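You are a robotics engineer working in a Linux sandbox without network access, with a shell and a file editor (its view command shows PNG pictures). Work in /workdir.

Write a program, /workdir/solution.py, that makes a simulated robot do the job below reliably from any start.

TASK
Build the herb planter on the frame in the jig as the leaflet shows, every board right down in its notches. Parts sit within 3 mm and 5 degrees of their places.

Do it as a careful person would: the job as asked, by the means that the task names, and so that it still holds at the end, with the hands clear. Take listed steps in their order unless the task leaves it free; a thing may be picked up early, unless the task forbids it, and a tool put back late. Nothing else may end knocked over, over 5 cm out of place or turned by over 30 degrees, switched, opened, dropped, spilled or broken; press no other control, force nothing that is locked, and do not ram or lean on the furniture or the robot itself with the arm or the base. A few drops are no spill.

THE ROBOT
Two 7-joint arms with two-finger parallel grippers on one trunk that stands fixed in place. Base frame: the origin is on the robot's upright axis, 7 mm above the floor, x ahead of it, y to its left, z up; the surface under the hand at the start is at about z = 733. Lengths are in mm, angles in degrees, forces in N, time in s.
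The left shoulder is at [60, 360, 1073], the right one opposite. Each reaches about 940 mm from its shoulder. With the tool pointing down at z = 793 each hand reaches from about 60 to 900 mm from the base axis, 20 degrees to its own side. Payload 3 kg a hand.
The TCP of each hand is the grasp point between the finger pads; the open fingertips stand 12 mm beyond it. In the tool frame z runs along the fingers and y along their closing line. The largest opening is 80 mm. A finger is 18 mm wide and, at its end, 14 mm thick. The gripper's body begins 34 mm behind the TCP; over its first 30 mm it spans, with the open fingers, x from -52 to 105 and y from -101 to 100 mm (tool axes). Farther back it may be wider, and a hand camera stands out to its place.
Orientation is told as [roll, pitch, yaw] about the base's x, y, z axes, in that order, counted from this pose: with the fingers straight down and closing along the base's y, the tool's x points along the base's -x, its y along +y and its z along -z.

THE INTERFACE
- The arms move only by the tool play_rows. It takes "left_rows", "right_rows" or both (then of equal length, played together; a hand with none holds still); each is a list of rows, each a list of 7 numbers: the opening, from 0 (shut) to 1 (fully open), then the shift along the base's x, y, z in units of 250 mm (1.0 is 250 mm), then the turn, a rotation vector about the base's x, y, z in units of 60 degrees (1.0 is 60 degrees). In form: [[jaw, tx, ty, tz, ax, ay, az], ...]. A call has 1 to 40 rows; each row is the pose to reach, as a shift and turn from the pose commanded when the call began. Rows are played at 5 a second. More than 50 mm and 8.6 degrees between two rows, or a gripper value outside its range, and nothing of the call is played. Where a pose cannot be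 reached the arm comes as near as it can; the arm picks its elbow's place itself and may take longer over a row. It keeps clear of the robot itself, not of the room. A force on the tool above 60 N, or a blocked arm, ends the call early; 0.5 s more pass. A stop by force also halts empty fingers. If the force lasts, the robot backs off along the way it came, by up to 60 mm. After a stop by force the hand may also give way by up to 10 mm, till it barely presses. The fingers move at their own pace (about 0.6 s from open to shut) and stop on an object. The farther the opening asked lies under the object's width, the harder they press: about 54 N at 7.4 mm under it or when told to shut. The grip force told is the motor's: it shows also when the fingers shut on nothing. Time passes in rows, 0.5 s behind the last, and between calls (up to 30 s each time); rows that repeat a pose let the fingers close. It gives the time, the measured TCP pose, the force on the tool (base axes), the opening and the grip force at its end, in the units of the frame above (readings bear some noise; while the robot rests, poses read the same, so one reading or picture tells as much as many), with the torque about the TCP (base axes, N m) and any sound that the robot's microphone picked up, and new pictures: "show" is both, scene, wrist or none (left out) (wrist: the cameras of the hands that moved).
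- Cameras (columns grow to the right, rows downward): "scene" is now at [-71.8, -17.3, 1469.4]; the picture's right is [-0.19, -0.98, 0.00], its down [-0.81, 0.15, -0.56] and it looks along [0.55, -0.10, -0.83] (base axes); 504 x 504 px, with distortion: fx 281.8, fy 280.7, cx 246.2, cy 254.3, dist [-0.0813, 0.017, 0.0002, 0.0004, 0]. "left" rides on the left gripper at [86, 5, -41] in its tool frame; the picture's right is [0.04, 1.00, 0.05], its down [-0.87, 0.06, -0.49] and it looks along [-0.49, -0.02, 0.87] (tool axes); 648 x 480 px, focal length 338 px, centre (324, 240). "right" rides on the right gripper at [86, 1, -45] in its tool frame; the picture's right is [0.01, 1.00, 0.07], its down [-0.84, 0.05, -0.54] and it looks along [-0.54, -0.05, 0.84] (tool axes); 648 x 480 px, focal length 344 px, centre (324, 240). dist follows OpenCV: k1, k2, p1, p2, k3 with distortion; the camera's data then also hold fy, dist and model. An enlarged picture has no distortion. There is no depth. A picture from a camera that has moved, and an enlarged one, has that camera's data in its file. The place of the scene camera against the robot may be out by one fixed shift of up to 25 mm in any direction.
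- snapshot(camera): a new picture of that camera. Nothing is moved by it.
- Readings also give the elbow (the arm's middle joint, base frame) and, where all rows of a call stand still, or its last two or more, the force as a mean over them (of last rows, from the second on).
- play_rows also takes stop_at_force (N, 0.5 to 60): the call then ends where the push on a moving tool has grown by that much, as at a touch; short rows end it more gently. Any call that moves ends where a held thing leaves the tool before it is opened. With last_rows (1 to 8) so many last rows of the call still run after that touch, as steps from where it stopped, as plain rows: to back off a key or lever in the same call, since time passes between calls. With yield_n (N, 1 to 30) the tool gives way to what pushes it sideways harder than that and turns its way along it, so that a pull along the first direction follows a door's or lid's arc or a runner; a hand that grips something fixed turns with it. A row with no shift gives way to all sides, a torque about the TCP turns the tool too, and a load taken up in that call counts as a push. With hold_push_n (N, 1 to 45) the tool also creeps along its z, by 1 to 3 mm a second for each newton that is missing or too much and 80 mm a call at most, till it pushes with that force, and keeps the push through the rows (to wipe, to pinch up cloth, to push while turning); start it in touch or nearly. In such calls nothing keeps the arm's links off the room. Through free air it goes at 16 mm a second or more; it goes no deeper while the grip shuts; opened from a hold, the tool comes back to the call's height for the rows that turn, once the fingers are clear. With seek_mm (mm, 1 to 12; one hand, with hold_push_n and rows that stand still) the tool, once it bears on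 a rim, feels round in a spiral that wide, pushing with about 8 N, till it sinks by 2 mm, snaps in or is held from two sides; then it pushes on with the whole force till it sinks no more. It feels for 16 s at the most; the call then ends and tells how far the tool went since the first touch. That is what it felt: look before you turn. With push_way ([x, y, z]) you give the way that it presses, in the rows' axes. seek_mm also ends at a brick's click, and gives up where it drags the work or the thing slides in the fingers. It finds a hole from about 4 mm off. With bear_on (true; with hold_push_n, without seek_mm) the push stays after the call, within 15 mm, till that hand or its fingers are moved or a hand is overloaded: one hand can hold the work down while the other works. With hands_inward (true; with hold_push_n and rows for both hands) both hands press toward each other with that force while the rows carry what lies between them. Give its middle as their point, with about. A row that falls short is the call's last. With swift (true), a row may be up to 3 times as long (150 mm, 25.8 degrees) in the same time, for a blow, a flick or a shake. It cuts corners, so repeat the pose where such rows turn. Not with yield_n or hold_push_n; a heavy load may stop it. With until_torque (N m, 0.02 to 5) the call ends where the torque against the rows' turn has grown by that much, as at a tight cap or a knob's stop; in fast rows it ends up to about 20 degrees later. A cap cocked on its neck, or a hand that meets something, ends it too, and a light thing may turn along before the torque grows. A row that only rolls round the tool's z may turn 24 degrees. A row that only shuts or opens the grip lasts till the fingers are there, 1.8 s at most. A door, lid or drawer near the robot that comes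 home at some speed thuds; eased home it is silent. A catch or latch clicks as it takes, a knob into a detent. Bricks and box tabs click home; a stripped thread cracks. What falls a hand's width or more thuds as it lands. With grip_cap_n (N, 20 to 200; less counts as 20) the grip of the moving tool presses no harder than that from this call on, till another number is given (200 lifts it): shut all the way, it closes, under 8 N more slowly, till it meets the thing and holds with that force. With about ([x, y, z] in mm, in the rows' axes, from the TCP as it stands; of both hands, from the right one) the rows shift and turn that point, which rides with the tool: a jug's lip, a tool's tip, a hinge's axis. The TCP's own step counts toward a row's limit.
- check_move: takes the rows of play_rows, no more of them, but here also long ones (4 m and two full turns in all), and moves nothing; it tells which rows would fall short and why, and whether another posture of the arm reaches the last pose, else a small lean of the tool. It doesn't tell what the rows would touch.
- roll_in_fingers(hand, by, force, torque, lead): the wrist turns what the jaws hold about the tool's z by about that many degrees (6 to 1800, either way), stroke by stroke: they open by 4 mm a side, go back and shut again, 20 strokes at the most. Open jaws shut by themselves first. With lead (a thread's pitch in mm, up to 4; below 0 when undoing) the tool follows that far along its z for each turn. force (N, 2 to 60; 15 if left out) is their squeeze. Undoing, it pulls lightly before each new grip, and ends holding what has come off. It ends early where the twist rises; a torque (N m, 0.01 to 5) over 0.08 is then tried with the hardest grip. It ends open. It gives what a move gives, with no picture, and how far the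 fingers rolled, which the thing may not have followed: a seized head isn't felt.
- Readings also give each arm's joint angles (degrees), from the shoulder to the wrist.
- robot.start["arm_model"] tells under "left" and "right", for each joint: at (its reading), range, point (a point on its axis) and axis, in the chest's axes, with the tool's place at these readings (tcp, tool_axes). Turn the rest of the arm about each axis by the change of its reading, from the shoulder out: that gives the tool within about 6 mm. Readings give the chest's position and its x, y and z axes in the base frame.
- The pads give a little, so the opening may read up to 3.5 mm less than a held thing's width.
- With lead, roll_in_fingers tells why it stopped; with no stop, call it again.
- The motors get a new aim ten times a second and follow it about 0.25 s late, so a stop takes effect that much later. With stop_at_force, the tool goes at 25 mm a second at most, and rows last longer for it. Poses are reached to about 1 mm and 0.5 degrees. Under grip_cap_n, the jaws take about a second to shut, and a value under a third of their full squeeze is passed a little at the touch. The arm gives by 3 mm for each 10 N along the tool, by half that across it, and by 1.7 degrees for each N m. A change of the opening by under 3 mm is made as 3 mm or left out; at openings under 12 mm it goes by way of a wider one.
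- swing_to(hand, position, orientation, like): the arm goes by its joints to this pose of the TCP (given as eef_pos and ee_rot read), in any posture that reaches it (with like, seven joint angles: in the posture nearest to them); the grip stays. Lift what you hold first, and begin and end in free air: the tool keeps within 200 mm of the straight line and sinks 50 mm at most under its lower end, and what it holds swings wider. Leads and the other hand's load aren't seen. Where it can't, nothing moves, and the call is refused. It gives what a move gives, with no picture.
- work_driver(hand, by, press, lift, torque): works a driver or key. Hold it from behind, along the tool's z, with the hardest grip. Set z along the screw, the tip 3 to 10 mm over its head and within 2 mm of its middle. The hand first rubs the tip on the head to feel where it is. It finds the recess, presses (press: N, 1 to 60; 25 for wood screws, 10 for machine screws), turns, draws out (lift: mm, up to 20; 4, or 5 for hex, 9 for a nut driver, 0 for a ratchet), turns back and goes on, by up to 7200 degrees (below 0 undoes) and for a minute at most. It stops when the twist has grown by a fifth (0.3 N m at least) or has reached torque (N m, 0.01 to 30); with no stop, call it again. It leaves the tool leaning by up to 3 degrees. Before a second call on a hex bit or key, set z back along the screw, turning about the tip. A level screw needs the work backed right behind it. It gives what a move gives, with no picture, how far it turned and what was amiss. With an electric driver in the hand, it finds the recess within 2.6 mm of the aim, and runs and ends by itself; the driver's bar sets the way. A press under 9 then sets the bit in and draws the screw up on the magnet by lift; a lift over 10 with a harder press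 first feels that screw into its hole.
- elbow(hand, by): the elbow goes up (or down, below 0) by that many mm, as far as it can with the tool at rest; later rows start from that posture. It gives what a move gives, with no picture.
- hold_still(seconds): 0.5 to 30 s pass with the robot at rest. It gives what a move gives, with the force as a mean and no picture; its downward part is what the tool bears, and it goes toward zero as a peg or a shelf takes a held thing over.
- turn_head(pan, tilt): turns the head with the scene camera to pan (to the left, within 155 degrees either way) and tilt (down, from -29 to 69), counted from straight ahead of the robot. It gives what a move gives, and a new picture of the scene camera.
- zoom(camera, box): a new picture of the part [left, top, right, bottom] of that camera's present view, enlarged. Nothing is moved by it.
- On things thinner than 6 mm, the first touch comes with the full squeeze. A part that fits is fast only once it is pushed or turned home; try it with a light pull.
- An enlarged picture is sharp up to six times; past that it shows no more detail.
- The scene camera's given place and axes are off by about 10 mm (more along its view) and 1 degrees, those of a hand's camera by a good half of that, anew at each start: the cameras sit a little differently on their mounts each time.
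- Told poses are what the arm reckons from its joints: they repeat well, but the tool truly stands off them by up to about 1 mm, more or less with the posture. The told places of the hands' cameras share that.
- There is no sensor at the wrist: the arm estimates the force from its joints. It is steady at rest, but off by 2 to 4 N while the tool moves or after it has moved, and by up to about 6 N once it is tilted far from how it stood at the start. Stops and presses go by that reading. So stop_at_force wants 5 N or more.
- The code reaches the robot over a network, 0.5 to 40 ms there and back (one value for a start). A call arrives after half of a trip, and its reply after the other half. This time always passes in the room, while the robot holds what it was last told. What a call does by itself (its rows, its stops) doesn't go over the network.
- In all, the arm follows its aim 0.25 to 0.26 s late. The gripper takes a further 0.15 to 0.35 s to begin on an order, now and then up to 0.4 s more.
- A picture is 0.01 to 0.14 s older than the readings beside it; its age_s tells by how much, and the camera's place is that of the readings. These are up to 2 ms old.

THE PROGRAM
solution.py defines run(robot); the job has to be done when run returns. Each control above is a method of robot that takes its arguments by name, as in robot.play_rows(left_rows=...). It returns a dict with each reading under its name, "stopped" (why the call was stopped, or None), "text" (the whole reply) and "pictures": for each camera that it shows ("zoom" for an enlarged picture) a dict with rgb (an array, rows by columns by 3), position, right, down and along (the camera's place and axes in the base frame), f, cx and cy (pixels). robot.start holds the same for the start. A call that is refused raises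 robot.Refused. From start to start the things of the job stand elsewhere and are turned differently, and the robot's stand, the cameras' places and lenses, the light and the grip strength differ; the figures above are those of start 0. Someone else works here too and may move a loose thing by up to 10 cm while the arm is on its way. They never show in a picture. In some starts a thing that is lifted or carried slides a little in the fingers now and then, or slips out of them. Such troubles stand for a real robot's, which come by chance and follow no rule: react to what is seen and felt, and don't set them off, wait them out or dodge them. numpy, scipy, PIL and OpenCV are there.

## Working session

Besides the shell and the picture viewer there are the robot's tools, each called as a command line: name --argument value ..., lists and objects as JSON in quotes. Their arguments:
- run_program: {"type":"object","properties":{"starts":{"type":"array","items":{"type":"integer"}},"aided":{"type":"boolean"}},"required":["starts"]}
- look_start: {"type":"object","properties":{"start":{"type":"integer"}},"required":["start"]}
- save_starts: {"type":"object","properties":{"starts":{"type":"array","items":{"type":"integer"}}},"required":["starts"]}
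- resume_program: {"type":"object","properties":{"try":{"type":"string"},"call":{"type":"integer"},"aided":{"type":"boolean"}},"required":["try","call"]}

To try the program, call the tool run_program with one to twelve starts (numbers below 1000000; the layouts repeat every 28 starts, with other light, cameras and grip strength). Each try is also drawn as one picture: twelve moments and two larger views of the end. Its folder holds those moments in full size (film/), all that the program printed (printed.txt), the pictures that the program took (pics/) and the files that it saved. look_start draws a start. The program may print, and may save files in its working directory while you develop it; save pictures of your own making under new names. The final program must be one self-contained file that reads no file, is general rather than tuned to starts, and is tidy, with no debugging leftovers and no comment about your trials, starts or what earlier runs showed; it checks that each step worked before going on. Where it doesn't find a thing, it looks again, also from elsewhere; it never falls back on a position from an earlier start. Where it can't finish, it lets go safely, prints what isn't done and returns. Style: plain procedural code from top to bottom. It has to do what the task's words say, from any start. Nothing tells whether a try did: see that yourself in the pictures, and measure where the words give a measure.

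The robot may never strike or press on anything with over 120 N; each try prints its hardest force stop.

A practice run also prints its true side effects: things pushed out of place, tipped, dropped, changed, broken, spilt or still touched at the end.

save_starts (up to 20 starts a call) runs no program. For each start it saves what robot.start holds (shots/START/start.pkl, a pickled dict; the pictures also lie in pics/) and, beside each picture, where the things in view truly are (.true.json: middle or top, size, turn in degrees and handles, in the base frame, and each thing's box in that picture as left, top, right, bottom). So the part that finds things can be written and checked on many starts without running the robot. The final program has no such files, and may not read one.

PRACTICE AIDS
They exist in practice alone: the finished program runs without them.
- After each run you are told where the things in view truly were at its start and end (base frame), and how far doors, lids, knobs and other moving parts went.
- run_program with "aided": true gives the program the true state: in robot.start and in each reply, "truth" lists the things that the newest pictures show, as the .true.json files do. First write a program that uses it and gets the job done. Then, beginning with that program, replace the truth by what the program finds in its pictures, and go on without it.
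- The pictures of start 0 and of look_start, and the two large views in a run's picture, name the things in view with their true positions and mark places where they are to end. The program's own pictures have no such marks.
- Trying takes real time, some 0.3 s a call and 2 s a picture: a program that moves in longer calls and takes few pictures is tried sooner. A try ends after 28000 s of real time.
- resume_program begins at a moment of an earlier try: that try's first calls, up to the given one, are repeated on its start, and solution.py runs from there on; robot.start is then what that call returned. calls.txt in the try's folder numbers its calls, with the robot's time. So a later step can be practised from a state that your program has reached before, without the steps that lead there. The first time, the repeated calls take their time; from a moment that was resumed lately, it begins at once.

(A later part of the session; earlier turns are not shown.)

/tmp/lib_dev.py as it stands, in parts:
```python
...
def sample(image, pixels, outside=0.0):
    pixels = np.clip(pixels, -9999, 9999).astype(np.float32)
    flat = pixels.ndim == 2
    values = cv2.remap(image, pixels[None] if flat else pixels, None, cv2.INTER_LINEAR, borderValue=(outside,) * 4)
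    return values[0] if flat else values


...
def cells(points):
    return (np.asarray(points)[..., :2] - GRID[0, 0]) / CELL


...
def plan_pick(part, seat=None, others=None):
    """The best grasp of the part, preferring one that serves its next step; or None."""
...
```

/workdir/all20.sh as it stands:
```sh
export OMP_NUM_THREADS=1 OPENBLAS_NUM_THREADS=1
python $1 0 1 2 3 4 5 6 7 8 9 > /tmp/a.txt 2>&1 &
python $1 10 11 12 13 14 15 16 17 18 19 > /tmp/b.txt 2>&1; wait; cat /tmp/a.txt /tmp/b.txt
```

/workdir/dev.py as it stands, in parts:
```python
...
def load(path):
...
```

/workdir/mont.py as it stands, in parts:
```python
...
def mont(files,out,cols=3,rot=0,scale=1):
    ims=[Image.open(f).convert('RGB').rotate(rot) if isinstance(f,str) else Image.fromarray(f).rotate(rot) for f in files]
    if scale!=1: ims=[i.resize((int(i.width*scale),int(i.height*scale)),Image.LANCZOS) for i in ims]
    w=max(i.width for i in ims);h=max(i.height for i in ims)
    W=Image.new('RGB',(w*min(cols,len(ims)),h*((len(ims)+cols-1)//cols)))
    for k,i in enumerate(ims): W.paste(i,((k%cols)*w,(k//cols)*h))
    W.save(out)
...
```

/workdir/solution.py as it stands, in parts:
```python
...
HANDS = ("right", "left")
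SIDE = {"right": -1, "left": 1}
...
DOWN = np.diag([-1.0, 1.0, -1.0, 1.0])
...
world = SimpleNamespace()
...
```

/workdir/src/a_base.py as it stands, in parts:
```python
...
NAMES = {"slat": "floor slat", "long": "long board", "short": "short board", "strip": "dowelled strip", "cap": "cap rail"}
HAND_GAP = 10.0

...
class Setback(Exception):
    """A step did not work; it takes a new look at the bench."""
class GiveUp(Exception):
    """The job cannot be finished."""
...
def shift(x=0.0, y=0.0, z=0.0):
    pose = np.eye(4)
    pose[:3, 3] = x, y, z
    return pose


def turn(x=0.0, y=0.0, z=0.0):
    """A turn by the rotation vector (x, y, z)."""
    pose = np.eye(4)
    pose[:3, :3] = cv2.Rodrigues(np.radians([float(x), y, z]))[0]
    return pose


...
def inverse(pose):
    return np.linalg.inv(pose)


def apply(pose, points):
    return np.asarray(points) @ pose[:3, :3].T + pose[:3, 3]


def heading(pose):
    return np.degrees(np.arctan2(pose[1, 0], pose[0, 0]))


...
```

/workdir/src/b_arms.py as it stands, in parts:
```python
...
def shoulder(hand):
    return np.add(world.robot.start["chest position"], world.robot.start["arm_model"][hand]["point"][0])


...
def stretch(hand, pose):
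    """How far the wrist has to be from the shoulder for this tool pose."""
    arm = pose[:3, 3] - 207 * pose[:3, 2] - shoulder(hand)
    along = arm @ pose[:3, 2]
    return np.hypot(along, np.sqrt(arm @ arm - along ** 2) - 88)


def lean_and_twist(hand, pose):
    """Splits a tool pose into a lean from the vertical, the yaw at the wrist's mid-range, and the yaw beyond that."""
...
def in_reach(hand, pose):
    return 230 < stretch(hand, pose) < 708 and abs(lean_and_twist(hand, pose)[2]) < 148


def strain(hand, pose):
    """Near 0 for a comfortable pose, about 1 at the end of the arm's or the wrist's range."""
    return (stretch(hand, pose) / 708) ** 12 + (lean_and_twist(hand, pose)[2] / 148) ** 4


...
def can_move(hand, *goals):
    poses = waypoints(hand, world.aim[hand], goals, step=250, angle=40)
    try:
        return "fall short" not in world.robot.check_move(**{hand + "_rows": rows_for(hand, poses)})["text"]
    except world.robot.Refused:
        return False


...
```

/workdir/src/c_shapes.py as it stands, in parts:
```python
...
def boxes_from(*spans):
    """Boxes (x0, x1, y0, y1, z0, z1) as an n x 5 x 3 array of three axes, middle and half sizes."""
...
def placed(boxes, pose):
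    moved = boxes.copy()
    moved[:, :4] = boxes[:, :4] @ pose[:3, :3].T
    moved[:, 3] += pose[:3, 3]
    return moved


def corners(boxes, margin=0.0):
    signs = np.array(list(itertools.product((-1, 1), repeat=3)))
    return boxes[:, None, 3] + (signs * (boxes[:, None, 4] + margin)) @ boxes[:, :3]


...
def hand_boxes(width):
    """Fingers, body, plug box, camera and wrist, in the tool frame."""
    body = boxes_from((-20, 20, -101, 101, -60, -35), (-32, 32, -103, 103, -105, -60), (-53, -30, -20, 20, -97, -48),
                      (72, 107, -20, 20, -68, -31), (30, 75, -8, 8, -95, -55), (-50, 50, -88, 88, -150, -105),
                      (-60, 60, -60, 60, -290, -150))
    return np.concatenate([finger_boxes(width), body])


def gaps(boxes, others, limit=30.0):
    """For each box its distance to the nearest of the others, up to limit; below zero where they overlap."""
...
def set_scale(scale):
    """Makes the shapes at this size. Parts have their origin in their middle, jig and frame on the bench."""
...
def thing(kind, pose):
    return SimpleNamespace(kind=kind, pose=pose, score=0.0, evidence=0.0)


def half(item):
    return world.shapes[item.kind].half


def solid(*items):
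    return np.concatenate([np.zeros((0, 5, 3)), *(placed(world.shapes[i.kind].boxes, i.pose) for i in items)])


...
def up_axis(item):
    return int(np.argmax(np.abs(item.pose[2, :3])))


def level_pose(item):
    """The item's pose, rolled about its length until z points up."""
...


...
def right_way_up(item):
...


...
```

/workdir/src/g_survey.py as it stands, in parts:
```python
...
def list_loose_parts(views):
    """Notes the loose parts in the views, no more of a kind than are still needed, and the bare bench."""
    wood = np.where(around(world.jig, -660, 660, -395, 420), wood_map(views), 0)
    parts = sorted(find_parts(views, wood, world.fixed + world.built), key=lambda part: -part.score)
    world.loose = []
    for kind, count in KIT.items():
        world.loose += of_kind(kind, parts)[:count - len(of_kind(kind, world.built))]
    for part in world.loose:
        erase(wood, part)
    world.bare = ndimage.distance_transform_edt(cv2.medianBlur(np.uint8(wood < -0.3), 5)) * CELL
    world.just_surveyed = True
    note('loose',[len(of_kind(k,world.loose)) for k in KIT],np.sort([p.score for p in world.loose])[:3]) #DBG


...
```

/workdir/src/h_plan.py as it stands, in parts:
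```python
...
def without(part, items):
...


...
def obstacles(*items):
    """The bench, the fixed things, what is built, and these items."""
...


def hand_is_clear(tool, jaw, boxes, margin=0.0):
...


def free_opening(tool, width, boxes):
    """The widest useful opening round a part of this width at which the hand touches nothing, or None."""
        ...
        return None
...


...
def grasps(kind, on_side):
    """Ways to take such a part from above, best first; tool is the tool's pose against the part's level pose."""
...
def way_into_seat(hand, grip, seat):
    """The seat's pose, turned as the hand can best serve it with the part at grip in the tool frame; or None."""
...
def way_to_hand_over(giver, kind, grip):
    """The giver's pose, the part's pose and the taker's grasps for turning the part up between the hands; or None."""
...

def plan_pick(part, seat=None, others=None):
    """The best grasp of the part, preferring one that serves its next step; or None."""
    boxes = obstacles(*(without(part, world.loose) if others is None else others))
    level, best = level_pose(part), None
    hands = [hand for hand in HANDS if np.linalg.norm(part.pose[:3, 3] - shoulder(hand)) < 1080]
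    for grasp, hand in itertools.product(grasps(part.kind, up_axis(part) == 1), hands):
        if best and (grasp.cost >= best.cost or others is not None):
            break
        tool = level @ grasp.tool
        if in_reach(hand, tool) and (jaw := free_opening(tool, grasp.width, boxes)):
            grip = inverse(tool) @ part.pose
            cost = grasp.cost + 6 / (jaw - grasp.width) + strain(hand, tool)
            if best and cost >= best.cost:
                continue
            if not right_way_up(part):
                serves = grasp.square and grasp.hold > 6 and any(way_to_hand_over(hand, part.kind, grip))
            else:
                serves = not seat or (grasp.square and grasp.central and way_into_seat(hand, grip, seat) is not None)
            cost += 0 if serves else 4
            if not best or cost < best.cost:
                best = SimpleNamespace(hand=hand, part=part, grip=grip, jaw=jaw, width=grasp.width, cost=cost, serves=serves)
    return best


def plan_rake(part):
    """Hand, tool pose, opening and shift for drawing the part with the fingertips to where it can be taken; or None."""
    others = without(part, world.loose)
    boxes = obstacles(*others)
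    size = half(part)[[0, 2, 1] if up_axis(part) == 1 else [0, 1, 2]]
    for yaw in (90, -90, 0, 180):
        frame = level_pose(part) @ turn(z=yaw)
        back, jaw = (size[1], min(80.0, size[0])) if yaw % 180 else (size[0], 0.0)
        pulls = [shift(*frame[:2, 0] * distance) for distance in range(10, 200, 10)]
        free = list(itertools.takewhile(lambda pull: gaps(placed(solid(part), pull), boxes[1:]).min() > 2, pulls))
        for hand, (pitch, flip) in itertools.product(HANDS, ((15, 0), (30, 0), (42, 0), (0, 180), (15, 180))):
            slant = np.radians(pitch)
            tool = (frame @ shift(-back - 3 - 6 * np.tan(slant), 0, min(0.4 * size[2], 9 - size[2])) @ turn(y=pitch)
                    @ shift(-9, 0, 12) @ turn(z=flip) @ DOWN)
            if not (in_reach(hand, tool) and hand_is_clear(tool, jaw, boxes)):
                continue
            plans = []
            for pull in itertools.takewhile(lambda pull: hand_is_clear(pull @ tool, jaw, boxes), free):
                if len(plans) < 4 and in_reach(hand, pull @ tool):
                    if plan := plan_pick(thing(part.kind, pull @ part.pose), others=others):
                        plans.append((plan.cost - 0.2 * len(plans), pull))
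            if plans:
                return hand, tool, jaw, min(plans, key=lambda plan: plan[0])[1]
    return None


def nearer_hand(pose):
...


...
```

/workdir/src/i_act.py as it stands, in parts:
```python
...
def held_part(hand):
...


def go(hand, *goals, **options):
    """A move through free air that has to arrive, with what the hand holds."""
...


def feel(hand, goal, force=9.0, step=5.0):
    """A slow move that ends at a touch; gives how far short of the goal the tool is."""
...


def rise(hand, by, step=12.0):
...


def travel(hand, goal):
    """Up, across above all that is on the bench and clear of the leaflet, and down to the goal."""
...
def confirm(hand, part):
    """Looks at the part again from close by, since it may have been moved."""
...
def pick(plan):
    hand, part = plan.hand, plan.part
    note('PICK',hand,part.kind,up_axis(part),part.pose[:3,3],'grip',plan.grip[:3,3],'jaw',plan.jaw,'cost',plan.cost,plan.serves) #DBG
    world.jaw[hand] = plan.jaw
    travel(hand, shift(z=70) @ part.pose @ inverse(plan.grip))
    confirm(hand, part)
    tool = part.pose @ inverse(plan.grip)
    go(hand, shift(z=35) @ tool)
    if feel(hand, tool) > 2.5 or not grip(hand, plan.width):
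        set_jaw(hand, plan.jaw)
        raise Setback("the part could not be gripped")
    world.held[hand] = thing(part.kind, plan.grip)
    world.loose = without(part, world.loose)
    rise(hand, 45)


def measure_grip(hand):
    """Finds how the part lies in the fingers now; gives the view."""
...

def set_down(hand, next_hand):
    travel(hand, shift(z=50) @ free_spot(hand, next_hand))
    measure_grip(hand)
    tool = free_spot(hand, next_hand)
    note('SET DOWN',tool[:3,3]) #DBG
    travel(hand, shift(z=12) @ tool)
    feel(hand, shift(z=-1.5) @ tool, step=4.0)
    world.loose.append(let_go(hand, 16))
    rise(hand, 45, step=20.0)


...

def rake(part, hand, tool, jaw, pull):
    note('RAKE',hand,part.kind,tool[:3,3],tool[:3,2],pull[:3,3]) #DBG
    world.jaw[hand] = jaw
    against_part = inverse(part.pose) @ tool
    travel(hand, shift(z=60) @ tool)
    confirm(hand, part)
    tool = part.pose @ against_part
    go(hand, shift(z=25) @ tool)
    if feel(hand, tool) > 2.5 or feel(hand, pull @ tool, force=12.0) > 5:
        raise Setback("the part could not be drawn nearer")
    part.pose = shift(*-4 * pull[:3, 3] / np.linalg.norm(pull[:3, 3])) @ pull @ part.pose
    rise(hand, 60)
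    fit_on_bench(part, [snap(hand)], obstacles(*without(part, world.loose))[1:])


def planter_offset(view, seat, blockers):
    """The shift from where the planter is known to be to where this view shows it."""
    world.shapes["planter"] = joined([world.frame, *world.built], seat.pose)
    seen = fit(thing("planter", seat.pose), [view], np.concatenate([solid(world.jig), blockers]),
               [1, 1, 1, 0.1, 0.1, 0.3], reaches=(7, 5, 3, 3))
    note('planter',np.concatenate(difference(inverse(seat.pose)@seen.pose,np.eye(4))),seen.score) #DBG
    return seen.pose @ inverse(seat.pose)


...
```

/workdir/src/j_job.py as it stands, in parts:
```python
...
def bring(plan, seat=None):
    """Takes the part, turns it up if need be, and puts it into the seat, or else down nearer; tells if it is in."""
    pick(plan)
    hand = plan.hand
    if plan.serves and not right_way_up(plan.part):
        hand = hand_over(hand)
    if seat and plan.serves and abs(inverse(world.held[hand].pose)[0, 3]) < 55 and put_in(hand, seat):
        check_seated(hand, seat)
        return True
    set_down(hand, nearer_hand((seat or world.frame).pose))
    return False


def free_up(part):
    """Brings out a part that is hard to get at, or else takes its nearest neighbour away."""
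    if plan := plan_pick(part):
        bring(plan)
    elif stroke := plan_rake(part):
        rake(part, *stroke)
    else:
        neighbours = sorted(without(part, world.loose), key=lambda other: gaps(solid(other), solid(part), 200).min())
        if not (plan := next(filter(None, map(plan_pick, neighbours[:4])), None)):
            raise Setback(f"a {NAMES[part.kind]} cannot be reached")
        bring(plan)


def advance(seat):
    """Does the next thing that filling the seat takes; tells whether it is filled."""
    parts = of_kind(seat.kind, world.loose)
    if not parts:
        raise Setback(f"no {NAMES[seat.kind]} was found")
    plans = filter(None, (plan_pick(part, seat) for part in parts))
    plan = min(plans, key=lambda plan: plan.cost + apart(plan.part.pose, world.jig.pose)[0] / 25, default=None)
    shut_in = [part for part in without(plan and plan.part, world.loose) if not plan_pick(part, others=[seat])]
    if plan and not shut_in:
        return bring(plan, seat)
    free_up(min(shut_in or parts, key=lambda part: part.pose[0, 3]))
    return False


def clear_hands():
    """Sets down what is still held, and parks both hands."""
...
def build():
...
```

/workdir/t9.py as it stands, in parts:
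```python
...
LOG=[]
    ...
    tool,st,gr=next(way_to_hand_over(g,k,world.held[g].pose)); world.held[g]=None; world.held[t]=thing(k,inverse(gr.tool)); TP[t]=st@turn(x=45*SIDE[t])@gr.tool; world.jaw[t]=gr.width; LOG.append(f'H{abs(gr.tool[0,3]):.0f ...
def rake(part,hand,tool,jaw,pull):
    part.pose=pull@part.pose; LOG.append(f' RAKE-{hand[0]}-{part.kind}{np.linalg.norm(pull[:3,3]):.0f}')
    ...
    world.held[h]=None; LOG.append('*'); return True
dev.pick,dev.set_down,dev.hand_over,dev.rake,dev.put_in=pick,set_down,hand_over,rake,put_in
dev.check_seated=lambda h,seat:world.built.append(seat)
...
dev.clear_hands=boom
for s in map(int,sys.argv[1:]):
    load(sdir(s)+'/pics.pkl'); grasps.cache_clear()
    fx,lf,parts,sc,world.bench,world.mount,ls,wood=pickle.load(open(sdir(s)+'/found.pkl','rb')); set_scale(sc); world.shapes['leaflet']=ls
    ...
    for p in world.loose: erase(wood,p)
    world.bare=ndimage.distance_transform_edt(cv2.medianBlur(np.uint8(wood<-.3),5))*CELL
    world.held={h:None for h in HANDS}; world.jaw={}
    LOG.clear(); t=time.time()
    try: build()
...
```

```bash
cd /workdir && sed -i "s/^LOG=\[\]/LOG=[]; load(sdir(0)+'\/pics.pkl')/; s/    load(sdir(s)+'\/pics.pkl'); grasps/    grasps/" t9.py && bash all20.sh t9.py
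```

```text
0 9  RAKE-r-cap40 Rsl* Rsl* Rsl* Rlo* Rlo* Rsh[o-12p-0j6c7]v Rsh* Rsh* Rca[o72p10r6j3c10]v Rlo* Rlo* Rsh* RshH51* Rlo* Llo* Rsh* RshH51* Rst[o-120p20j10c7]v Rst* Lst* Rca* Rca*
1 5  Rcav RAKE-r-cap40 Rsl* Rsl* Rsl* Rlo* Rlo* Rsh* Rsh* Rlo* Rlo* Rsh* Lsh* Rlo* Rlo* Rsh* RshH51* Rst* Lst* Rca* Rca[o-113p20j16c10]v Rca*
2 8  Rcav Rslv Rsl[o-38p30r-6j16c12]v Rlov Rlov Rshv Rslv Rshv Rshv Rshv Rshv Rshv Rshv Rshv Rshv Rshv GIVEUP a floor slat could not be fitted
3 3  Rshv RAKE-r-slat70 Rsl* Rsl* Rsl* Rlo* Llo* Rsh* Lsh* Llo* Llo* Rca[o108p-10r-11j10c18]v Rsh* Rsh* Rlo* LloH57v Rlo* Rsh* Rsh* Rst* Lst* Rca[o46p-20j16c6]* Rca*
4 7  Rsl* Rsl* Rslv Rsl* Rlo* Rlo* Rsh* Rsh* Rca[o108p-10r-11j6c18]v Rlo* LloH69v Rlo* Rsh* Rsh* LloH58v Rlo* Llo[o108p-10r6j16c13]v LloH58v Rlo* RshH46v Rsh* RshH46* Rst* Rst* Rca* Rca[o-110p30j16c13]v Rca*
5 5  Rlov Llov RAKE-l-cap60 RAKE-r-slat70 Rsl* Rsl* Rsl* Rlo* Rlo* Rsh* Lsh* Rca[o-0p-0r-11j10c13]v Rlo* Llo* Rsh* Rsh* Rlo* LloH59v Rlo* Lsh* RshH47* Rst* Rst* Lca* Rca*
6 5  Rsl* Rsl* Rsl* Rlo* Llo* Rsh* Rsh* Rlo* Llo* RshH49* Rsh* Rlo* LloH60v Rlo* Lsh* RshH49* Rst* Lst* Rca[o48p-10r6j16c9]v Rca* Rca[o105p0r-11j16c19]v Rca*
7 6  Rsl* Rsl* Rslv Rsl* Rlo* Rlo* Rsh* Rsh* Rlo* RloH60v Rlo* Rsh* Rsh* Rlo* LloH60v Rlo* RshH49v Rsh* RshH49* Rst* Rst* Rca[o-108p30j3c10]v Rca* Rca[o70p-0r-6j16c9]v Rca*
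8 4  Rcav RAKE-r-cap50 Rsl* Rsl* Rsl* Rlo* Rlo* Rsh* Rsh* Rlo* Rlo* Rsh* Lsh* Llo* LloH57v Rlo* RshH46* RshH46* Rst* Lst* Rca* Rca*
9 5  RAKE-r-cap20 Rsl* Rsl* Rsl* Rlo* Rlo* Rsh* Rsh* Rcav Rlo* Rlo* Rsh* Rsh* Rlo* LloH58v Rlo* RshH47v Rsh* RshH47* Rst* Lst* Rca* Lca[o110p-20r6j16c12]v Rca*
10 4  Rsl* Rsl[o0p0r-6j16c6]v Lsl* Rsl[o-25p30j16c6]v Rsl* Llo* Llo* Lsh* Rsh* Lca[o69p-20j16c7]v Llo* Llo* Lsh* Rsh* Llo* LloH58v Llo* RshH36* RshH72v Lsh* Rst* Rst* Lca* Lca*
11 5  RAKE-r-cap20 Rsl* Rsl* Rsl* Rlo* Rlo* Rsh* Rsh* Rlo* Rlo* Rsh* Rsh* Llov Rlo* Llo[o34p-10j16c6]H13* RshH46v Rsh* RshH46* Rst* Rst* Rca[o107p-10j16c7]v Rca* Rca[o23p-10r-11j10c15]v Rca*
12 3  Rcav LloH57v Rslv Llov Llo GIVEUP there is no free room on the bench
13 7  RAKE-r-cap20 Rslv Rslv Rlov Rca[o102p0r-11j10c15]v Rshv Rshv Rshv Rshv Rshv Rshv Rshv Rshv Rshv Rshv Rshv GIVEUP a floor slat could not be fitted
14 4  Rsl* Rsl* Rsl[o37p-20j16c6]v Rsl* Rlo* Rlo* Rsh* Rsh* Rlo* Rlo* Rsh* Lsh* Rlo* LloH57v Rlo* Rsh* RshH46* Rst* Rst* Rca[o-46p20r-6j10c10]v Rca* Rca[o44p0r-11j10c13]v Rca*
15 3  Rca[o74p-0r-6j10c9]v Llov Lshv Rlo GIVEUP there is no free room on the bench
16 8  Rsl* Rsl* Rsl* Rlo* Rlov Rlo* Rsh* Lsh* Rlo* Llo* Rsh* RshH48* Rca[o-112p10r-6j3c13]v Rlo* LloH60v Rlo* Rsh* RshH48* Rst* Lst* Rca* Rca[o22p10r-11j10c13]v Rca*
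17 12  Rlo[o101p20j16c7]H13v Lstv Rca[o22p-0j16c8]v Lstv Rslv Rshv Lshv Rslv Rlov Rlov Rlov Rlov Rlov Rlov Rlov Rlov GIVEUP a floor slat could not be fitted
18 5  RAKE-r-cap20 Rsl* Rsl* Rsl[o36p-20j16c6]v Rsl* LloH56v LloH13v Rlo* Llo* Rsh* Rsh* Rcav Rlo* Llo* Rsh* Lsh* Rlo* LloH56v Rlo* Rsh* RshH45* Rst* Rst* Rca* Rca[o104p-0r-11j10c15]v Rca*
19 6  Rsl* Rsl* Rsl* Rlo* Rlo* Rsh* Rsh* Llo[o42p20r6j16c11]v LloH57v Llo[o105p20j16c7]H13* LloH80v Rlo* Lsh* Rsh* Rlo* LloH57v Rlo* Rsh* RshH46* Rst* Lst* Rca[o-109p20j10c8]v Rca* Rca[o108p-10r-11j10c18]v Rca*
```

```bash
cd /workdir && cat > t10.py <<'E'
exec(open('t9.py').read().split("    LOG.clear()")[0].replace("for s in map(int,sys.argv[1:]):","ims=[]\nfor s in map(int,sys.argv[1:]):")+'''
    im=np.full((700,1300,3),255,np.uint8)
    px=lambda P:np.column_stack([500-P[:,1],1000-P[:,0]]).round().astype(np.int32)
    for it in world.fixed+world.loose:
        pl=plan_pick(it,others=[]) if it.kind in KIT else None
        col=(0,0,0) if it.kind not in KIT else (255,0,0) if not pl else (255,160,0) if pl.cost-4*(not pl.serves)>8 else (0,160,0)
        for c in corners(solid(it)): cv2.polylines(im,[cv2.convexHull(px(c))],True,col)
        if col[0]: print(s,it.kind,it.pose[:2,3],round(heading(it.pose)),pl and round(pl.cost),[round(np.linalg.norm((it.pose[:3,3]-shoulder(h))[:2])) for h in HANDS],gaps(solid(it),solid(lf),99).min().round())
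    for h in HANDS: cv2.circle(im,tuple(px(shoulder(h)[None])[0]),786,(0,0,255))
    ims.append(im)
mont(ims,'/tmp/m.png',2,scale=.7)
''')
E
python t10.py 2 13 17 12 15 4
```

```text
2 slat [ 908.63 -483.78] 115 12 [858, 1197] 52.0
2 cap [ 917.91 -252.94] 85 None [865, 1054] 22.0
13 cap [ 874.09 -108.69] 88 None [852, 939] 26.0
13 slat [ 928.25 -416.05] 39 None [870, 1165] 99.0
17 cap [890.16 -92.1 ] 95 None [872, 945] 28.0
17 slat [ 940.23 -424.13] 8 None [883, 1179] 15.0
12 cap [877.83 -81.4 ] 85 None [864, 929] 37.0
15 cap [839.25 -93.09] 93 9 [824, 901] 99.0
15 cap [ 901.63 -113.02] 97 None [877, 965] 30.0
4 cap [ 925.6  -163.35] 66 12 [888, 1012] 23.0
4 long [910.21 308.41] 111 17 [1081, 852] 99.0
```

View /tmp/m.png

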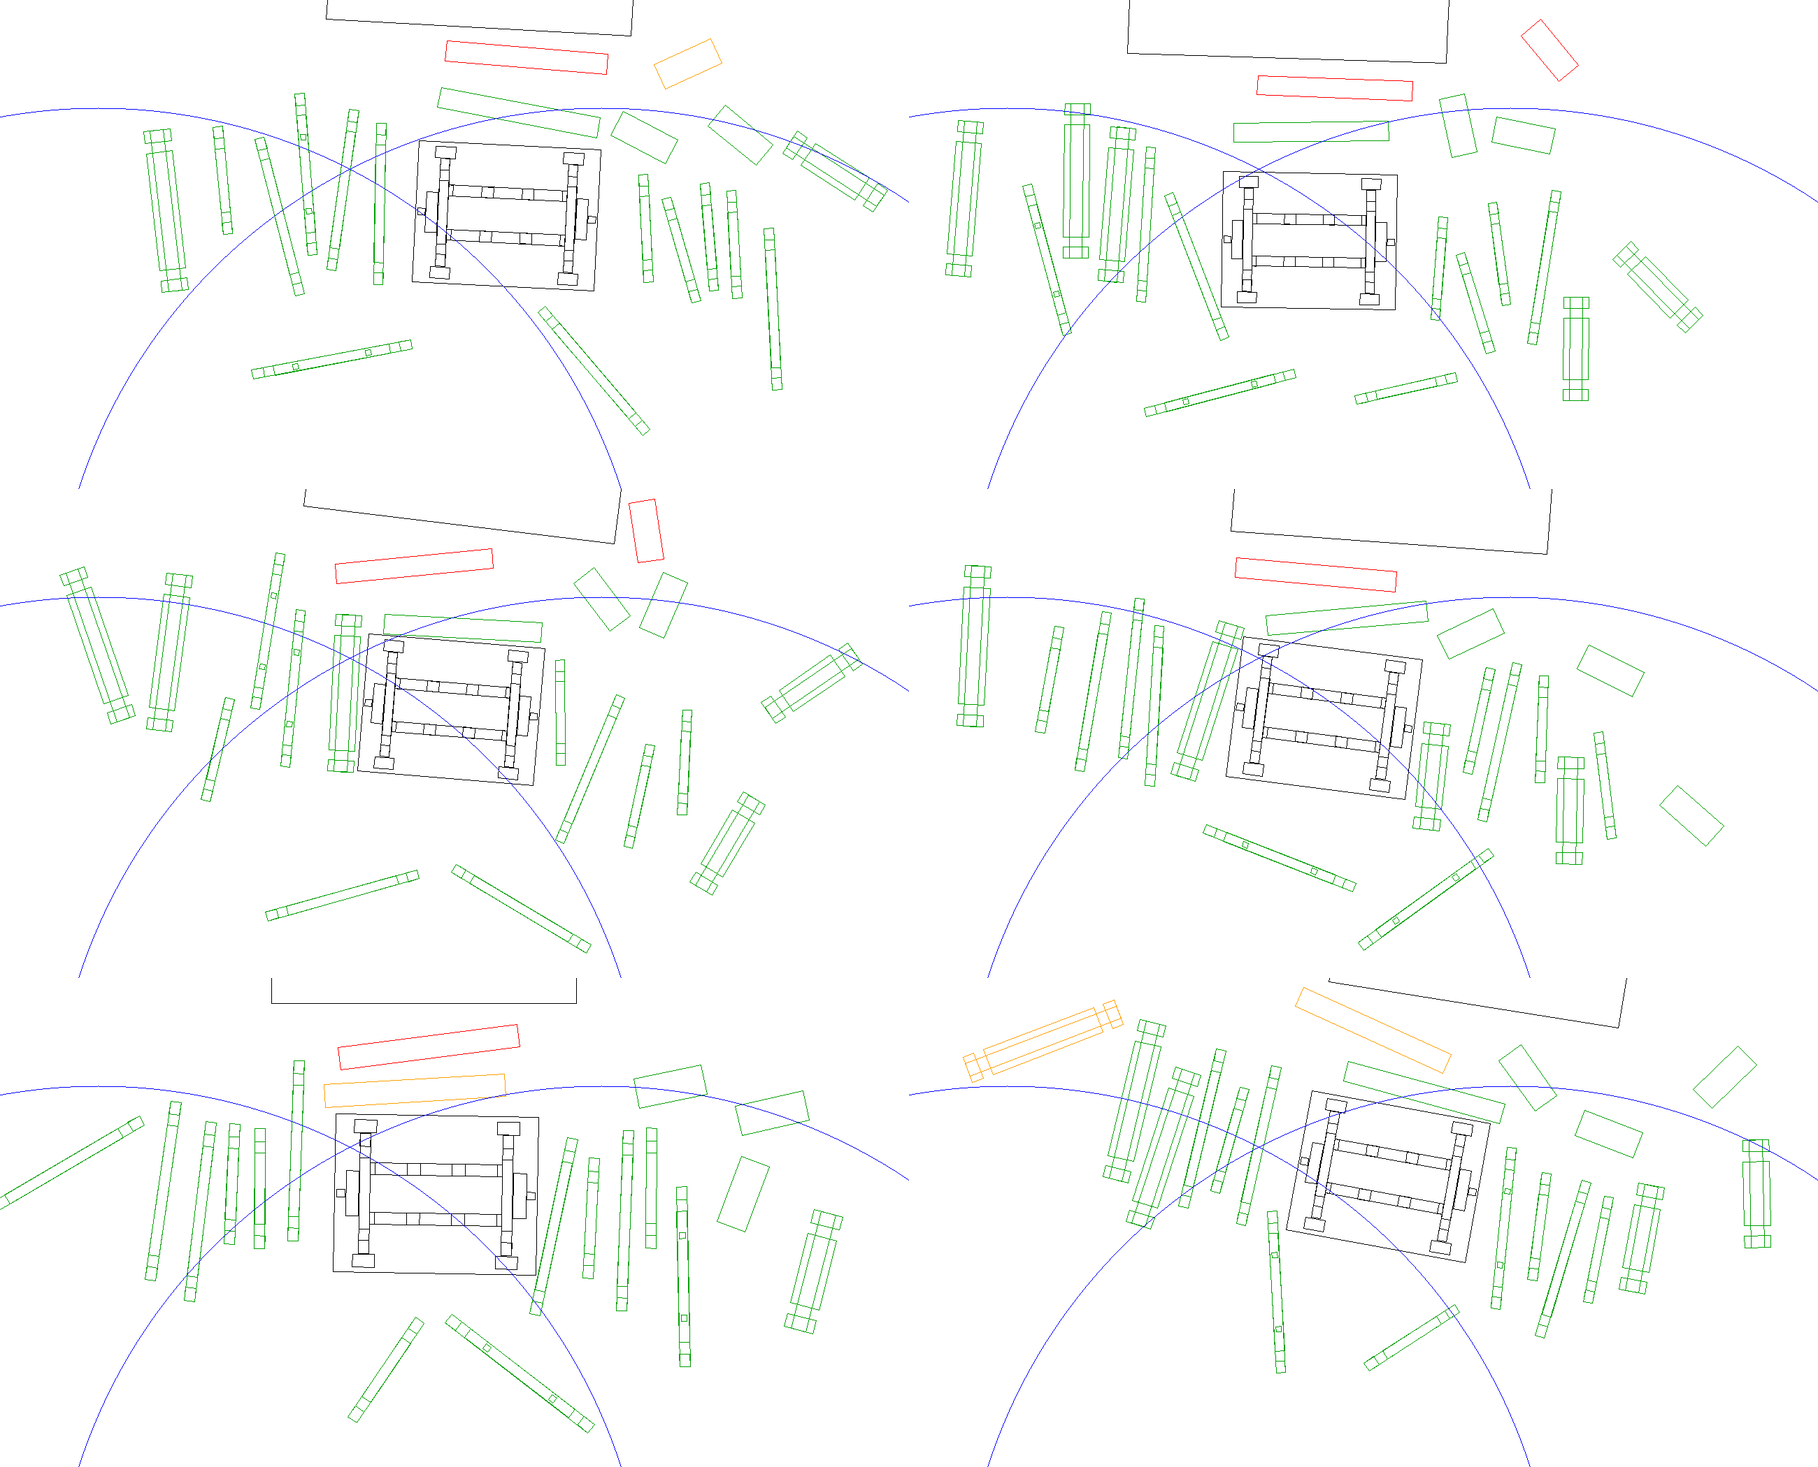

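```bash
cd /workdir && python - <<'E'
p='src/h_plan.py'; s=open(p).read()
a=s.index('def plan_rake')
s=s[:a]+'''def plan_slide(part):
    """Hand, tool pose and shift for sliding the part under the fingertips to where it can be taken; or None."""
    others = without(part, world.loose)
    boxes, level = obstacles(*others), level_pose(part)
    length, height = half(part)[[0, up_axis(part)]]
    usual = grasps(part.kind, up_axis(part) == 1)[0]
    touches = []
    for hand, along, pitch, yaw in itertools.product(HANDS, (0, -0.4, 0.4, -0.75, 0.75), (15, 28, 40), range(0, 181, 15)):
        spot = apply(level, (along * length, 0, height))
        out = spot - shoulder(hand)
        tool = (shift(*spot) @ turn(z=np.degrees(np.arctan2(out[1], out[0])) - yaw * SIDE[hand]) @ turn(y=pitch)
                @ shift(-9, 0, 12) @ DOWN)
        if in_reach(hand, tool) and hand_is_clear(tool, 0, boxes, 2):
            touches.append((strain(hand, tool) + 0.5 * abs(along), hand, tool))
    for _, hand, tool in sorted(touches, key=lambda touch: touch[0])[:3]:
        pulls = []
        for angle in np.radians(range(0, 360, 15)):
            for distance in range(10, 161, 10):
                pull = shift(distance * np.cos(angle), distance * np.sin(angle))
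                if not (gaps(placed(solid(part), pull), boxes[1:]).min() > 2 and in_reach(hand, pull @ tool)
                        and hand_is_clear(pull @ tool, 0, boxes)):
                    break
                room = gaps(placed(hand_boxes(usual.width + 12), pull @ level @ usual.tool), boxes[1:])
                too_far = max(stretch(hand, shift(*(pull @ level)[:3, 3]) @ DOWN) - 680, 0)
                pulls.append((too_far - min(room[8:].min(), 15) - 8 * min(room[:8].min(), 3) + 0.1 * distance, pull))
        for _, pull in sorted(pulls, key=lambda pull: pull[0])[:3]:
            if plan_pick(thing(part.kind, pull @ part.pose), others=others):
                return hand, tool, pull
    return None


def free_spot(hand, next_hand):
    """The tool pose that sets the held part down, as it is now, on open bench that the next hand reaches; or None."""
    part = held_part(hand)
    lying = inverse(part.pose) @ level_pose(part)
    boxes = obstacles(*world.loose)[1:]
    keep_off = placed(boxes_from((-235, 235, -175, 900, 0, 100)), world.jig.pose)
    spots = apply(world.jig.pose, [(x, y, 0) for x in range(-560, 561, 20) for y in range(-350, 100, 20)])
    spots = [spot for spot in spots if all(280 < np.linalg.norm((spot - shoulder(h))[:2]) < 740 for h in (hand, next_hand))]
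    spots.sort(key=lambda spot: np.hypot(spot[0] - 430, spot[1] - 420 * SIDE[hand] * (hand == next_hand)))
    for room, spot, yaw in itertools.product((36, 22), spots, (90, 0, 30, 60, 120, 150)):
        place = shift(*spot) @ shift(z=half(part)[up_axis(part)]) @ turn(z=heading(world.jig.pose) + yaw)
        body = solid(thing(part.kind, place @ inverse(lying)))
        outline = corners(body).reshape(-1, 3)
        if (sample(world.bare, cells(outline)).min() > room and apply(inverse(world.jig.pose), outline)[:, 1].min() > -365
                and gaps(body, keep_off).min() > 0 and gaps(body, boxes, 50).min() > room):
            tools = [place @ turn(z=flip) @ inverse(world.held[hand].pose @ lying) for flip in (0, 180)]
            tools = [tool for tool in tools if in_reach(hand, tool) and hand_is_clear(tool, 60, boxes)]
            if tools and strain(hand, best := min(tools, key=lambda tool: strain(hand, tool))) < 1:
                return best
    return None
'''
s=s.replace("            if not best or cost < best.cost:\n","            if (not best or cost < best.cost) and (others is not None or strain(hand, tool) < 1 or can_move(hand, tool)):\n")
open(p,'w').write(s)

p='src/b_arms.py'; s=open(p).read()
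s=s.replace("< 708 and abs(lean_and_twist(hand, pose)[2]) < 148","< 714 and abs(lean_and_twist(hand, pose)[2]) < 156")
open(p,'w').write(s)
p='src/g_survey.py'; s=open(p).read()
s=s.replace("ndimage.distance_transform_edt(cv2.medianBlur(np.uint8(wood < -0.3), 5)) * CELL","cv2.distanceTransform(cv2.medianBlur(np.uint8(wood < -0.3), 9), cv2.DIST_L2, 5) * CELL")
open(p,'w').write(s)

p='src/i_act.py'; s=open(p).read()
a=s.index('def rake('); b=s.index('def planter_offset')
s=s[:a]+'''def slide(part, hand, tool, pull):
    """Presses lightly on the part with the shut fingers and draws it over the bench."""
    note('SLIDE',hand,part.kind,tool[:3,3],tool[:3,2],pull[:3,3]) #DBG
    world.jaw[hand] = 0.0
    against_part = inverse(part.pose) @ tool
    travel(hand, shift(z=60) @ tool)
    confirm(hand, part)
    tool = shift(z=-2.5) @ part.pose @ against_part
    go(hand, shift(z=20) @ tool)
    if feel(hand, tool, force=14.0, step=3.0) > 5 or feel(hand, pull @ tool, force=25.0) > 6:
        raise Setback("the part could not be drawn nearer")
    part.pose = pull @ part.pose
    rise(hand, 60)
    confirm(hand, part)


'''+s[b:]
a=s.index('def set_down('); b=s.index("    note('SET DOWN'")
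s=s[:a]+'''def set_down(hand, next_hand):
    measure_grip(hand)
    if (tool := free_spot(hand, next_hand)) is None:
        raise GiveUp("there is no free room on the bench")
'''+s[b:]
open(p,'w').write(s)

p='src/j_job.py'; s=open(p).read()
s=s.replace('''    set_down(hand, nearer_hand((seat or world.frame).pose))
''','''    next_hand = hand if not seat else "left" if seat.pose[1, 3] > 0 else "right"
    if free_spot(hand, next_hand) is not None:
        set_down(hand, next_hand)
    else:
        set_down(hand, hand)
        free_up(min(world.loose, key=lambda part: np.hypot(part.pose[0, 3] - 420, part.pose[1, 3])))
''')
s=s.replace("plan_rake","plan_slide").replace("rake(part","slide(part")
open(p,'w').write(s)

s=open('t9.py').read()
s=s.replace("def rake(part,hand,tool,jaw,pull)","def rake(part,hand,tool,pull)").replace("dev.rake","dev.slide").replace("ndimage.distance_transform_edt(cv2.medianBlur(np.uint8(wood<-.3),5))*CELL","cv2.distanceTransform(cv2.medianBlur(np.uint8(wood < -0.3), 9), cv2.DIST_L2, 5) * CELL").replace("TP={}","TP={}; dev.can_move=lambda *a:True")
open('t9.py','w').write(s)
E
bash all20.sh t9.py | sed 's/ [RL]..\*//g'
```

```text
0 11  RAKE-r-cap50 Rsh[o-12p-0j6c7]v Rca[o24p-0j6c7]v RshH51* RshH51* Rst[o-120p20j10c7]v Rca[o24p-0r6j16c8]v
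1 4  RshH51* Rca[o-101p20j3c9]v Rca[o25p-0r-11j10c11]v
2 4  RAKE-r-cap80 Rsl[o-38p30r-6j16c12]v Rca[o44p-0j6c7]v LloH57v RshH46* Rca[o78p0r-6j16c9]v
3 4  Rshv RAKE-r-slat90 LloH57v Rca[o-46p20j16c6]* Rca[o-109p30r6j16c14]v
4 6  Rsl[o13p-20j16c8]* Rca[o108p-10r-6j3c13]v LloH69v LloH58v Llo[o-110p30j16c10]H20* RshH46v RshH46* Rca[o-110p30j16c13]v
5 6  RAKE-l-cap40 RAKE-r-slat90 Rca[o-0p-0r-11j10c13]v LloH59v RshH47* Lca[o23p-0r11j10c12]v
6 6  RshH49* LloH60v RshH49* Rca[o58p0r6j16c8]v Rca[o93p0r-11j16c19]v
7 7  Rslv RloH60v LloH60v RshH49v RshH49* Rca[o-108p30j3c10]v Rca[o70p-0r-6j16c9]v
8 7  RAKE-r-cap120 LloH57v RshH46* RshH46* Rca[o9p20r-6j16c8]v Rca[o22p0r-11j10c12]v
9 5  RAKE-r-cap50 Rcav LloH58v RshH47v RshH47* Rca[o45p-0r-6j16c8]v
10 4  Rsl[o-12p10j16c9]* Rsl[o-14p30j16c10]* Lca[o58p-20j16c7]v LloH58v RshH36* RshH47*
11 5  RAKE-r-cap40 Llov LloH46* RshH46v RshH46* Rca[o-80p30j6c8]v Rca[o0p0r-11j10c13]v
12 6  RAKE-r-cap10 LloH57v RshH35* LloH57v RshH46* Rca[o107p-10j16c8]v Rca[o45p-10r-11j10c16]v
13 6  Rcav RAKE-r-cap90 Rsl[o36p-20r-6j16c11]v LloH55v LloH55v LloH55v RshH45* RshH45* Rca[o-55p20j16c6]v
14 4  Rslv LloH57v RshH46* Rca[o-13p20r-6j10c9]v Rca[o106p0r-6j16c10]v
15 5  Rca[o62p-0r-6j10c8]v RAKE-r-cap120 RshH52* Rca[o63p-10j16c10]v
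16 9  Rlov RshH48* LloH60v RshH48* Lca[o-95p30r-6j6c14]v Rca[o22p10r-11j10c13]v
17 7  RAKE-r-cap80 Rsl[o36p-20j16c6]v Rlo[o101p20j16c7]H13v Rca[o32p-0j10c8]v LloH56v LloH56v RshH45* RshH45* Rca[o105p-10r-6j16c11]v
18 5  RAKE-r-cap50 Rsl[o36p-20j16c6]v LloH56v LloH13v Rca[o22p0j3c6]v LloH56v RshH45* Rca[o65p0r-6j16c9]v
19 6  Llo[o42p20r6j16c11]v Llo[o105p20j16c7]H13* LloH80v LloH57v LloH57v RshH46* Rca[o-109p20j10c8]v Rca[o107p0r-11j10c15]v
```

```bash
cd /workdir && python - <<'E'
p='src/h_plan.py'; s=open(p).read()
a=s.index('def plan_pick'); b=s.index('def plan_slide')
s=s[:a]+'''def open_grasps(part, others, limit=np.inf):
    """The grasps of the part that a hand reaches without touching anything, as (grasp, hand, tool, opening)."""
    boxes, level = obstacles(*others), level_pose(part)
    hands = [hand for hand in HANDS if np.linalg.norm(part.pose[:3, 3] - shoulder(hand)) < 1080]
    for grasp, hand in itertools.product(grasps(part.kind, up_axis(part) == 1), hands):
        if grasp.cost > limit:
            return
        tool = level @ grasp.tool
        if in_reach(hand, tool) and (jaw := free_opening(tool, grasp.width, boxes)):
            yield grasp, hand, tool, jaw


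def plan_pick(part, seat=None):
    """The best grasp of the part, preferring one that serves its next step; or None."""
    best = None
    for grasp, hand, tool, jaw in open_grasps(part, without(part, world.loose)):
        if best and grasp.cost >= best.cost:
            break
        grip = inverse(tool) @ part.pose
        cost = grasp.cost + 6 / (jaw - grasp.width) + strain(hand, tool)
        if best and cost >= best.cost:
            continue
        if right_way_up(part):
            serves = not seat or (grasp.square and grasp.central and way_into_seat(hand, grip, seat) is not None)
        else:
            serves = grasp.square and grasp.hold > 6 and any(way_to_hand_over(hand, part.kind, grip))
        cost += 0 if serves else 4
        if (not best or cost < best.cost) and (strain(hand, tool) < 1 or can_move(hand, tool)):
            best = SimpleNamespace(hand=hand, part=part, grasp=grasp, grip=grip, jaw=jaw, cost=cost, serves=serves)
    return best


'''+s[b:]
s=s.replace("def plan_slide(part):","def plan_slide(part, limit):").replace('''to where it can be taken; or None."""
    others''','''to where a grasp costs under limit."""
    others''').replace("if plan_pick(thing(part.kind, pull @ part.pose), others=others):","if any(open_grasps(thing(part.kind, pull @ part.pose), others, limit)):")
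open(p,'w').write(s)
p='src/i_act.py'; s=open(p).read()
s=s.replace("plan.width","plan.grasp.width")
open(p,'w').write(s)
p='src/j_job.py'; s=open(p).read()
s=s.replace('''    if plan := plan_pick(part):
        bring(plan)
    elif stroke := plan_slide(part):
        slide(part, *stroke)
''','''    plan = plan_pick(part)
    cost = plan.grasp.cost if plan else np.inf
    if cost > AWKWARD + 2 and (stroke := plan_slide(part, cost - 2)):
        slide(part, *stroke)
    elif plan:
        bring(plan)
''')
s=s.replace("if not plan_pick(part, others=[seat])]","if not any(open_grasps(part, [seat], AWKWARD))]")
open(p,'w').write(s)
p='src/a_base.py'; s=open(p).read()
s=s.replace("HAND_GAP = 10.0","HAND_GAP = 10.0     # between the two hands as they pass a part\nAWKWARD = 6.5       # the cost above which a grasp is not relied on")
open(p,'w').write(s)
E
cat > src/z_dev.py <<'E'


# ================= dev harness
import pickle, time, copy, traceback, os
np.set_printoptions(precision=2,suppress=True,linewidth=200)
class _Proxy:
    def __init__(s,r): s._r=r; s.n=0; s.start=r.start; s.Refused=r.Refused; s.truth=r.start.get('truth'); s.t=0
    def __getattr__(s,name):
        f=getattr(s._r,name)
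        def call(**k):
            s.n+=1
            r=f(**k)
            s.t=r.get('time',s.t)
            if r.get('truth'): s.truth=r['truth']
            if name=='play_rows' and (r.get('sound') or 'heard' in r['text'] or 'sound' in r['text']): note('SOUND',[l for l in r['text'].split('\n') if 'sound' in l or 'heard' in l])
            if name=='play_rows' and r['stopped'] and 'stop_at_force' not in k: note('STOP',r['stopped'])
            return r
        return call
def note(*a):
    print(f"{world.robot.n:4d} {world.robot.t:6.1f}",*[round(float(x),2) if isinstance(x,(float,np.floating)) else x for x in a],file=_LOG,flush=True)
def _state():
    return {k:v for k,v in vars(world).items() if k not in('robot','reply','shapes','bare')}|{'leaflet_shape':world.shapes.get('leaflet')}
def _dump(x):
    with open('states.pkl','ab') as f: pickle.dump(x,f)
def checkpoint():
    note('--- checkpoint',len(world.built),'elbows',world.reply['left_elbow'],world.reply['right_elbow'])
    _dump(('cp',world.robot.n,_state(),cv2.imencode('.png',np.uint8(np.minimum(world.bare,60)))[1],{k:world.robot.start[k] for k in('arm_model','chest position')}))
    if len(world.built)>=STOP_AT or _SET[0]>MAX_SETBACKS: raise GiveUp('dev stop')
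_snap=snap
def snap(hand):
    v=_snap(hand)
    _dump(('view',world.robot.n,_state(),{k:x for k,x in vars(v).items() if k not in('rgb','smooth')},world.robot.truth))
    return v
_SET=[0]; _again=survey_again
def survey_again():
    _SET[0]+=1
    if _SET[0]<=MAX_SETBACKS: _again()
_run=run
def run(robot):
    global _LOG
    _LOG=open('log.txt','w')
    robot=_Proxy(robot)
    try:
        if RESUME:
            _,n,st,bare,start=pickle.loads(RESUME)
            robot.start=dict(robot.start)|start; robot.n=n
            world.shapes={'leaflet':st.pop('leaflet_shape')}; vars(world).update(st); set_scale(world.scale)
            world.bare=np.float32(cv2.imdecode(bare,0)); world.robot=robot; world.reply=robot.start
            if 'left_eef_pos' not in world.reply: world.reply=robot.hold_still(seconds=0.5)
            try: build()
            except GiveUp as e: print('gave up',e)
            clear_hands()
        else: _run(robot)
    except Exception:
        note(traceback.format_exc())
        print('CRASH')
    note('END',len(world.built))
    print(' '*3000)
E
cat > mk.py <<'E'
# build solution.py: mk.py final | mk.py [stop=N] [set=N] [resume=DIR:CALL]
import sys,glob,pickle
a=dict(x.split('=') for x in sys.argv[1:] if '=' in x)
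src=''.join(open(f).read() for f in sorted(glob.glob('/workdir/src/[a-m]_*.py')))
def records(d):
    with open(d+'/states.pkl','rb') as f:
        while True:
            try: yield pickle.load(f)
            except EOFError: return
if __name__=='__main__':
    if 'final' in sys.argv:
        src=''.join(l for l in src.splitlines(True) if '#DBG' not in l)
    else:
        res=None
        if 'resume' in a:
            d,n=a['resume'].split(':'); res=pickle.dumps([r for r in records('/workdir/runs/'+d) if r[0]=='cp' and r[1]==int(n)][0])
        src+=open('/workdir/src/z_dev.py').read()+f"\nSTOP_AT={a.get('stop',99)}; MAX_SETBACKS={a.get('set',99)}; RESUME={res!r}\n"
    compile(src,'solution.py','exec'); open('/workdir/solution.py','w').write(src); print(len(src.splitlines()),'lines')
E
bash all20.sh t9.py | sed 's/ [RL]..\*//g; s/ [RL]..H[0-9]*[v*]//g'; python mk.py set=1 stop=7
```

```text
Traceback (most recent call last):
  File "/workdir/t9.py", line 39, in <module>
    try: build()
         ~~~~~^^
  File "/tmp/lib_dev.py", line 1326, in build
    fill(seat)
    ~~~~^^^^^^
  File "/tmp/lib_dev.py", line 1295, in fill
    if advance(seat):
       ~~~~~~~^^^^^^
  File "/tmp/lib_dev.py", line 1277, in advance
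    return bring(plan, seat)
  File "/tmp/lib_dev.py", line 1237, in bring
    pick(plan)
    ~~~~^^^^^^
  File "/workdir/t9.py", line 13, in pick
    h=plan.hand; TP[h]=plan.part.pose@inverse(plan.grip); world.jaw[h]=plan.width
                                                                       ^^^^^^^^^^
AttributeError: 'types.SimpleNamespace' object has no attribute 'width'
Traceback (most recent call last):
  File "/workdir/t9.py", line 39, in <module>
    try: build()
         ~~~~~^^
  File "/tmp/lib_dev.py", line 1326, in build
    fill(seat)
    ~~~~^^^^^^
  File "/tmp/lib_dev.py", line 1295, in fill
    if advance(seat):
       ~~~~~~~^^^^^^
  File "/tmp/lib_dev.py", line 1277, in advance
    return bring(plan, seat)
  File "/tmp/lib_dev.py", line 1237, in bring
    pick(plan)
    ~~~~^^^^^^
  File "/workdir/t9.py", line 13, in pick
    h=plan.hand; TP[h]=plan.part.pose@inverse(plan.grip); world.jaw[h]=plan.width
                                                                       ^^^^^^^^^^
AttributeError: 'types.SimpleNamespace' object has no attribute 'width'
1386 lines
```

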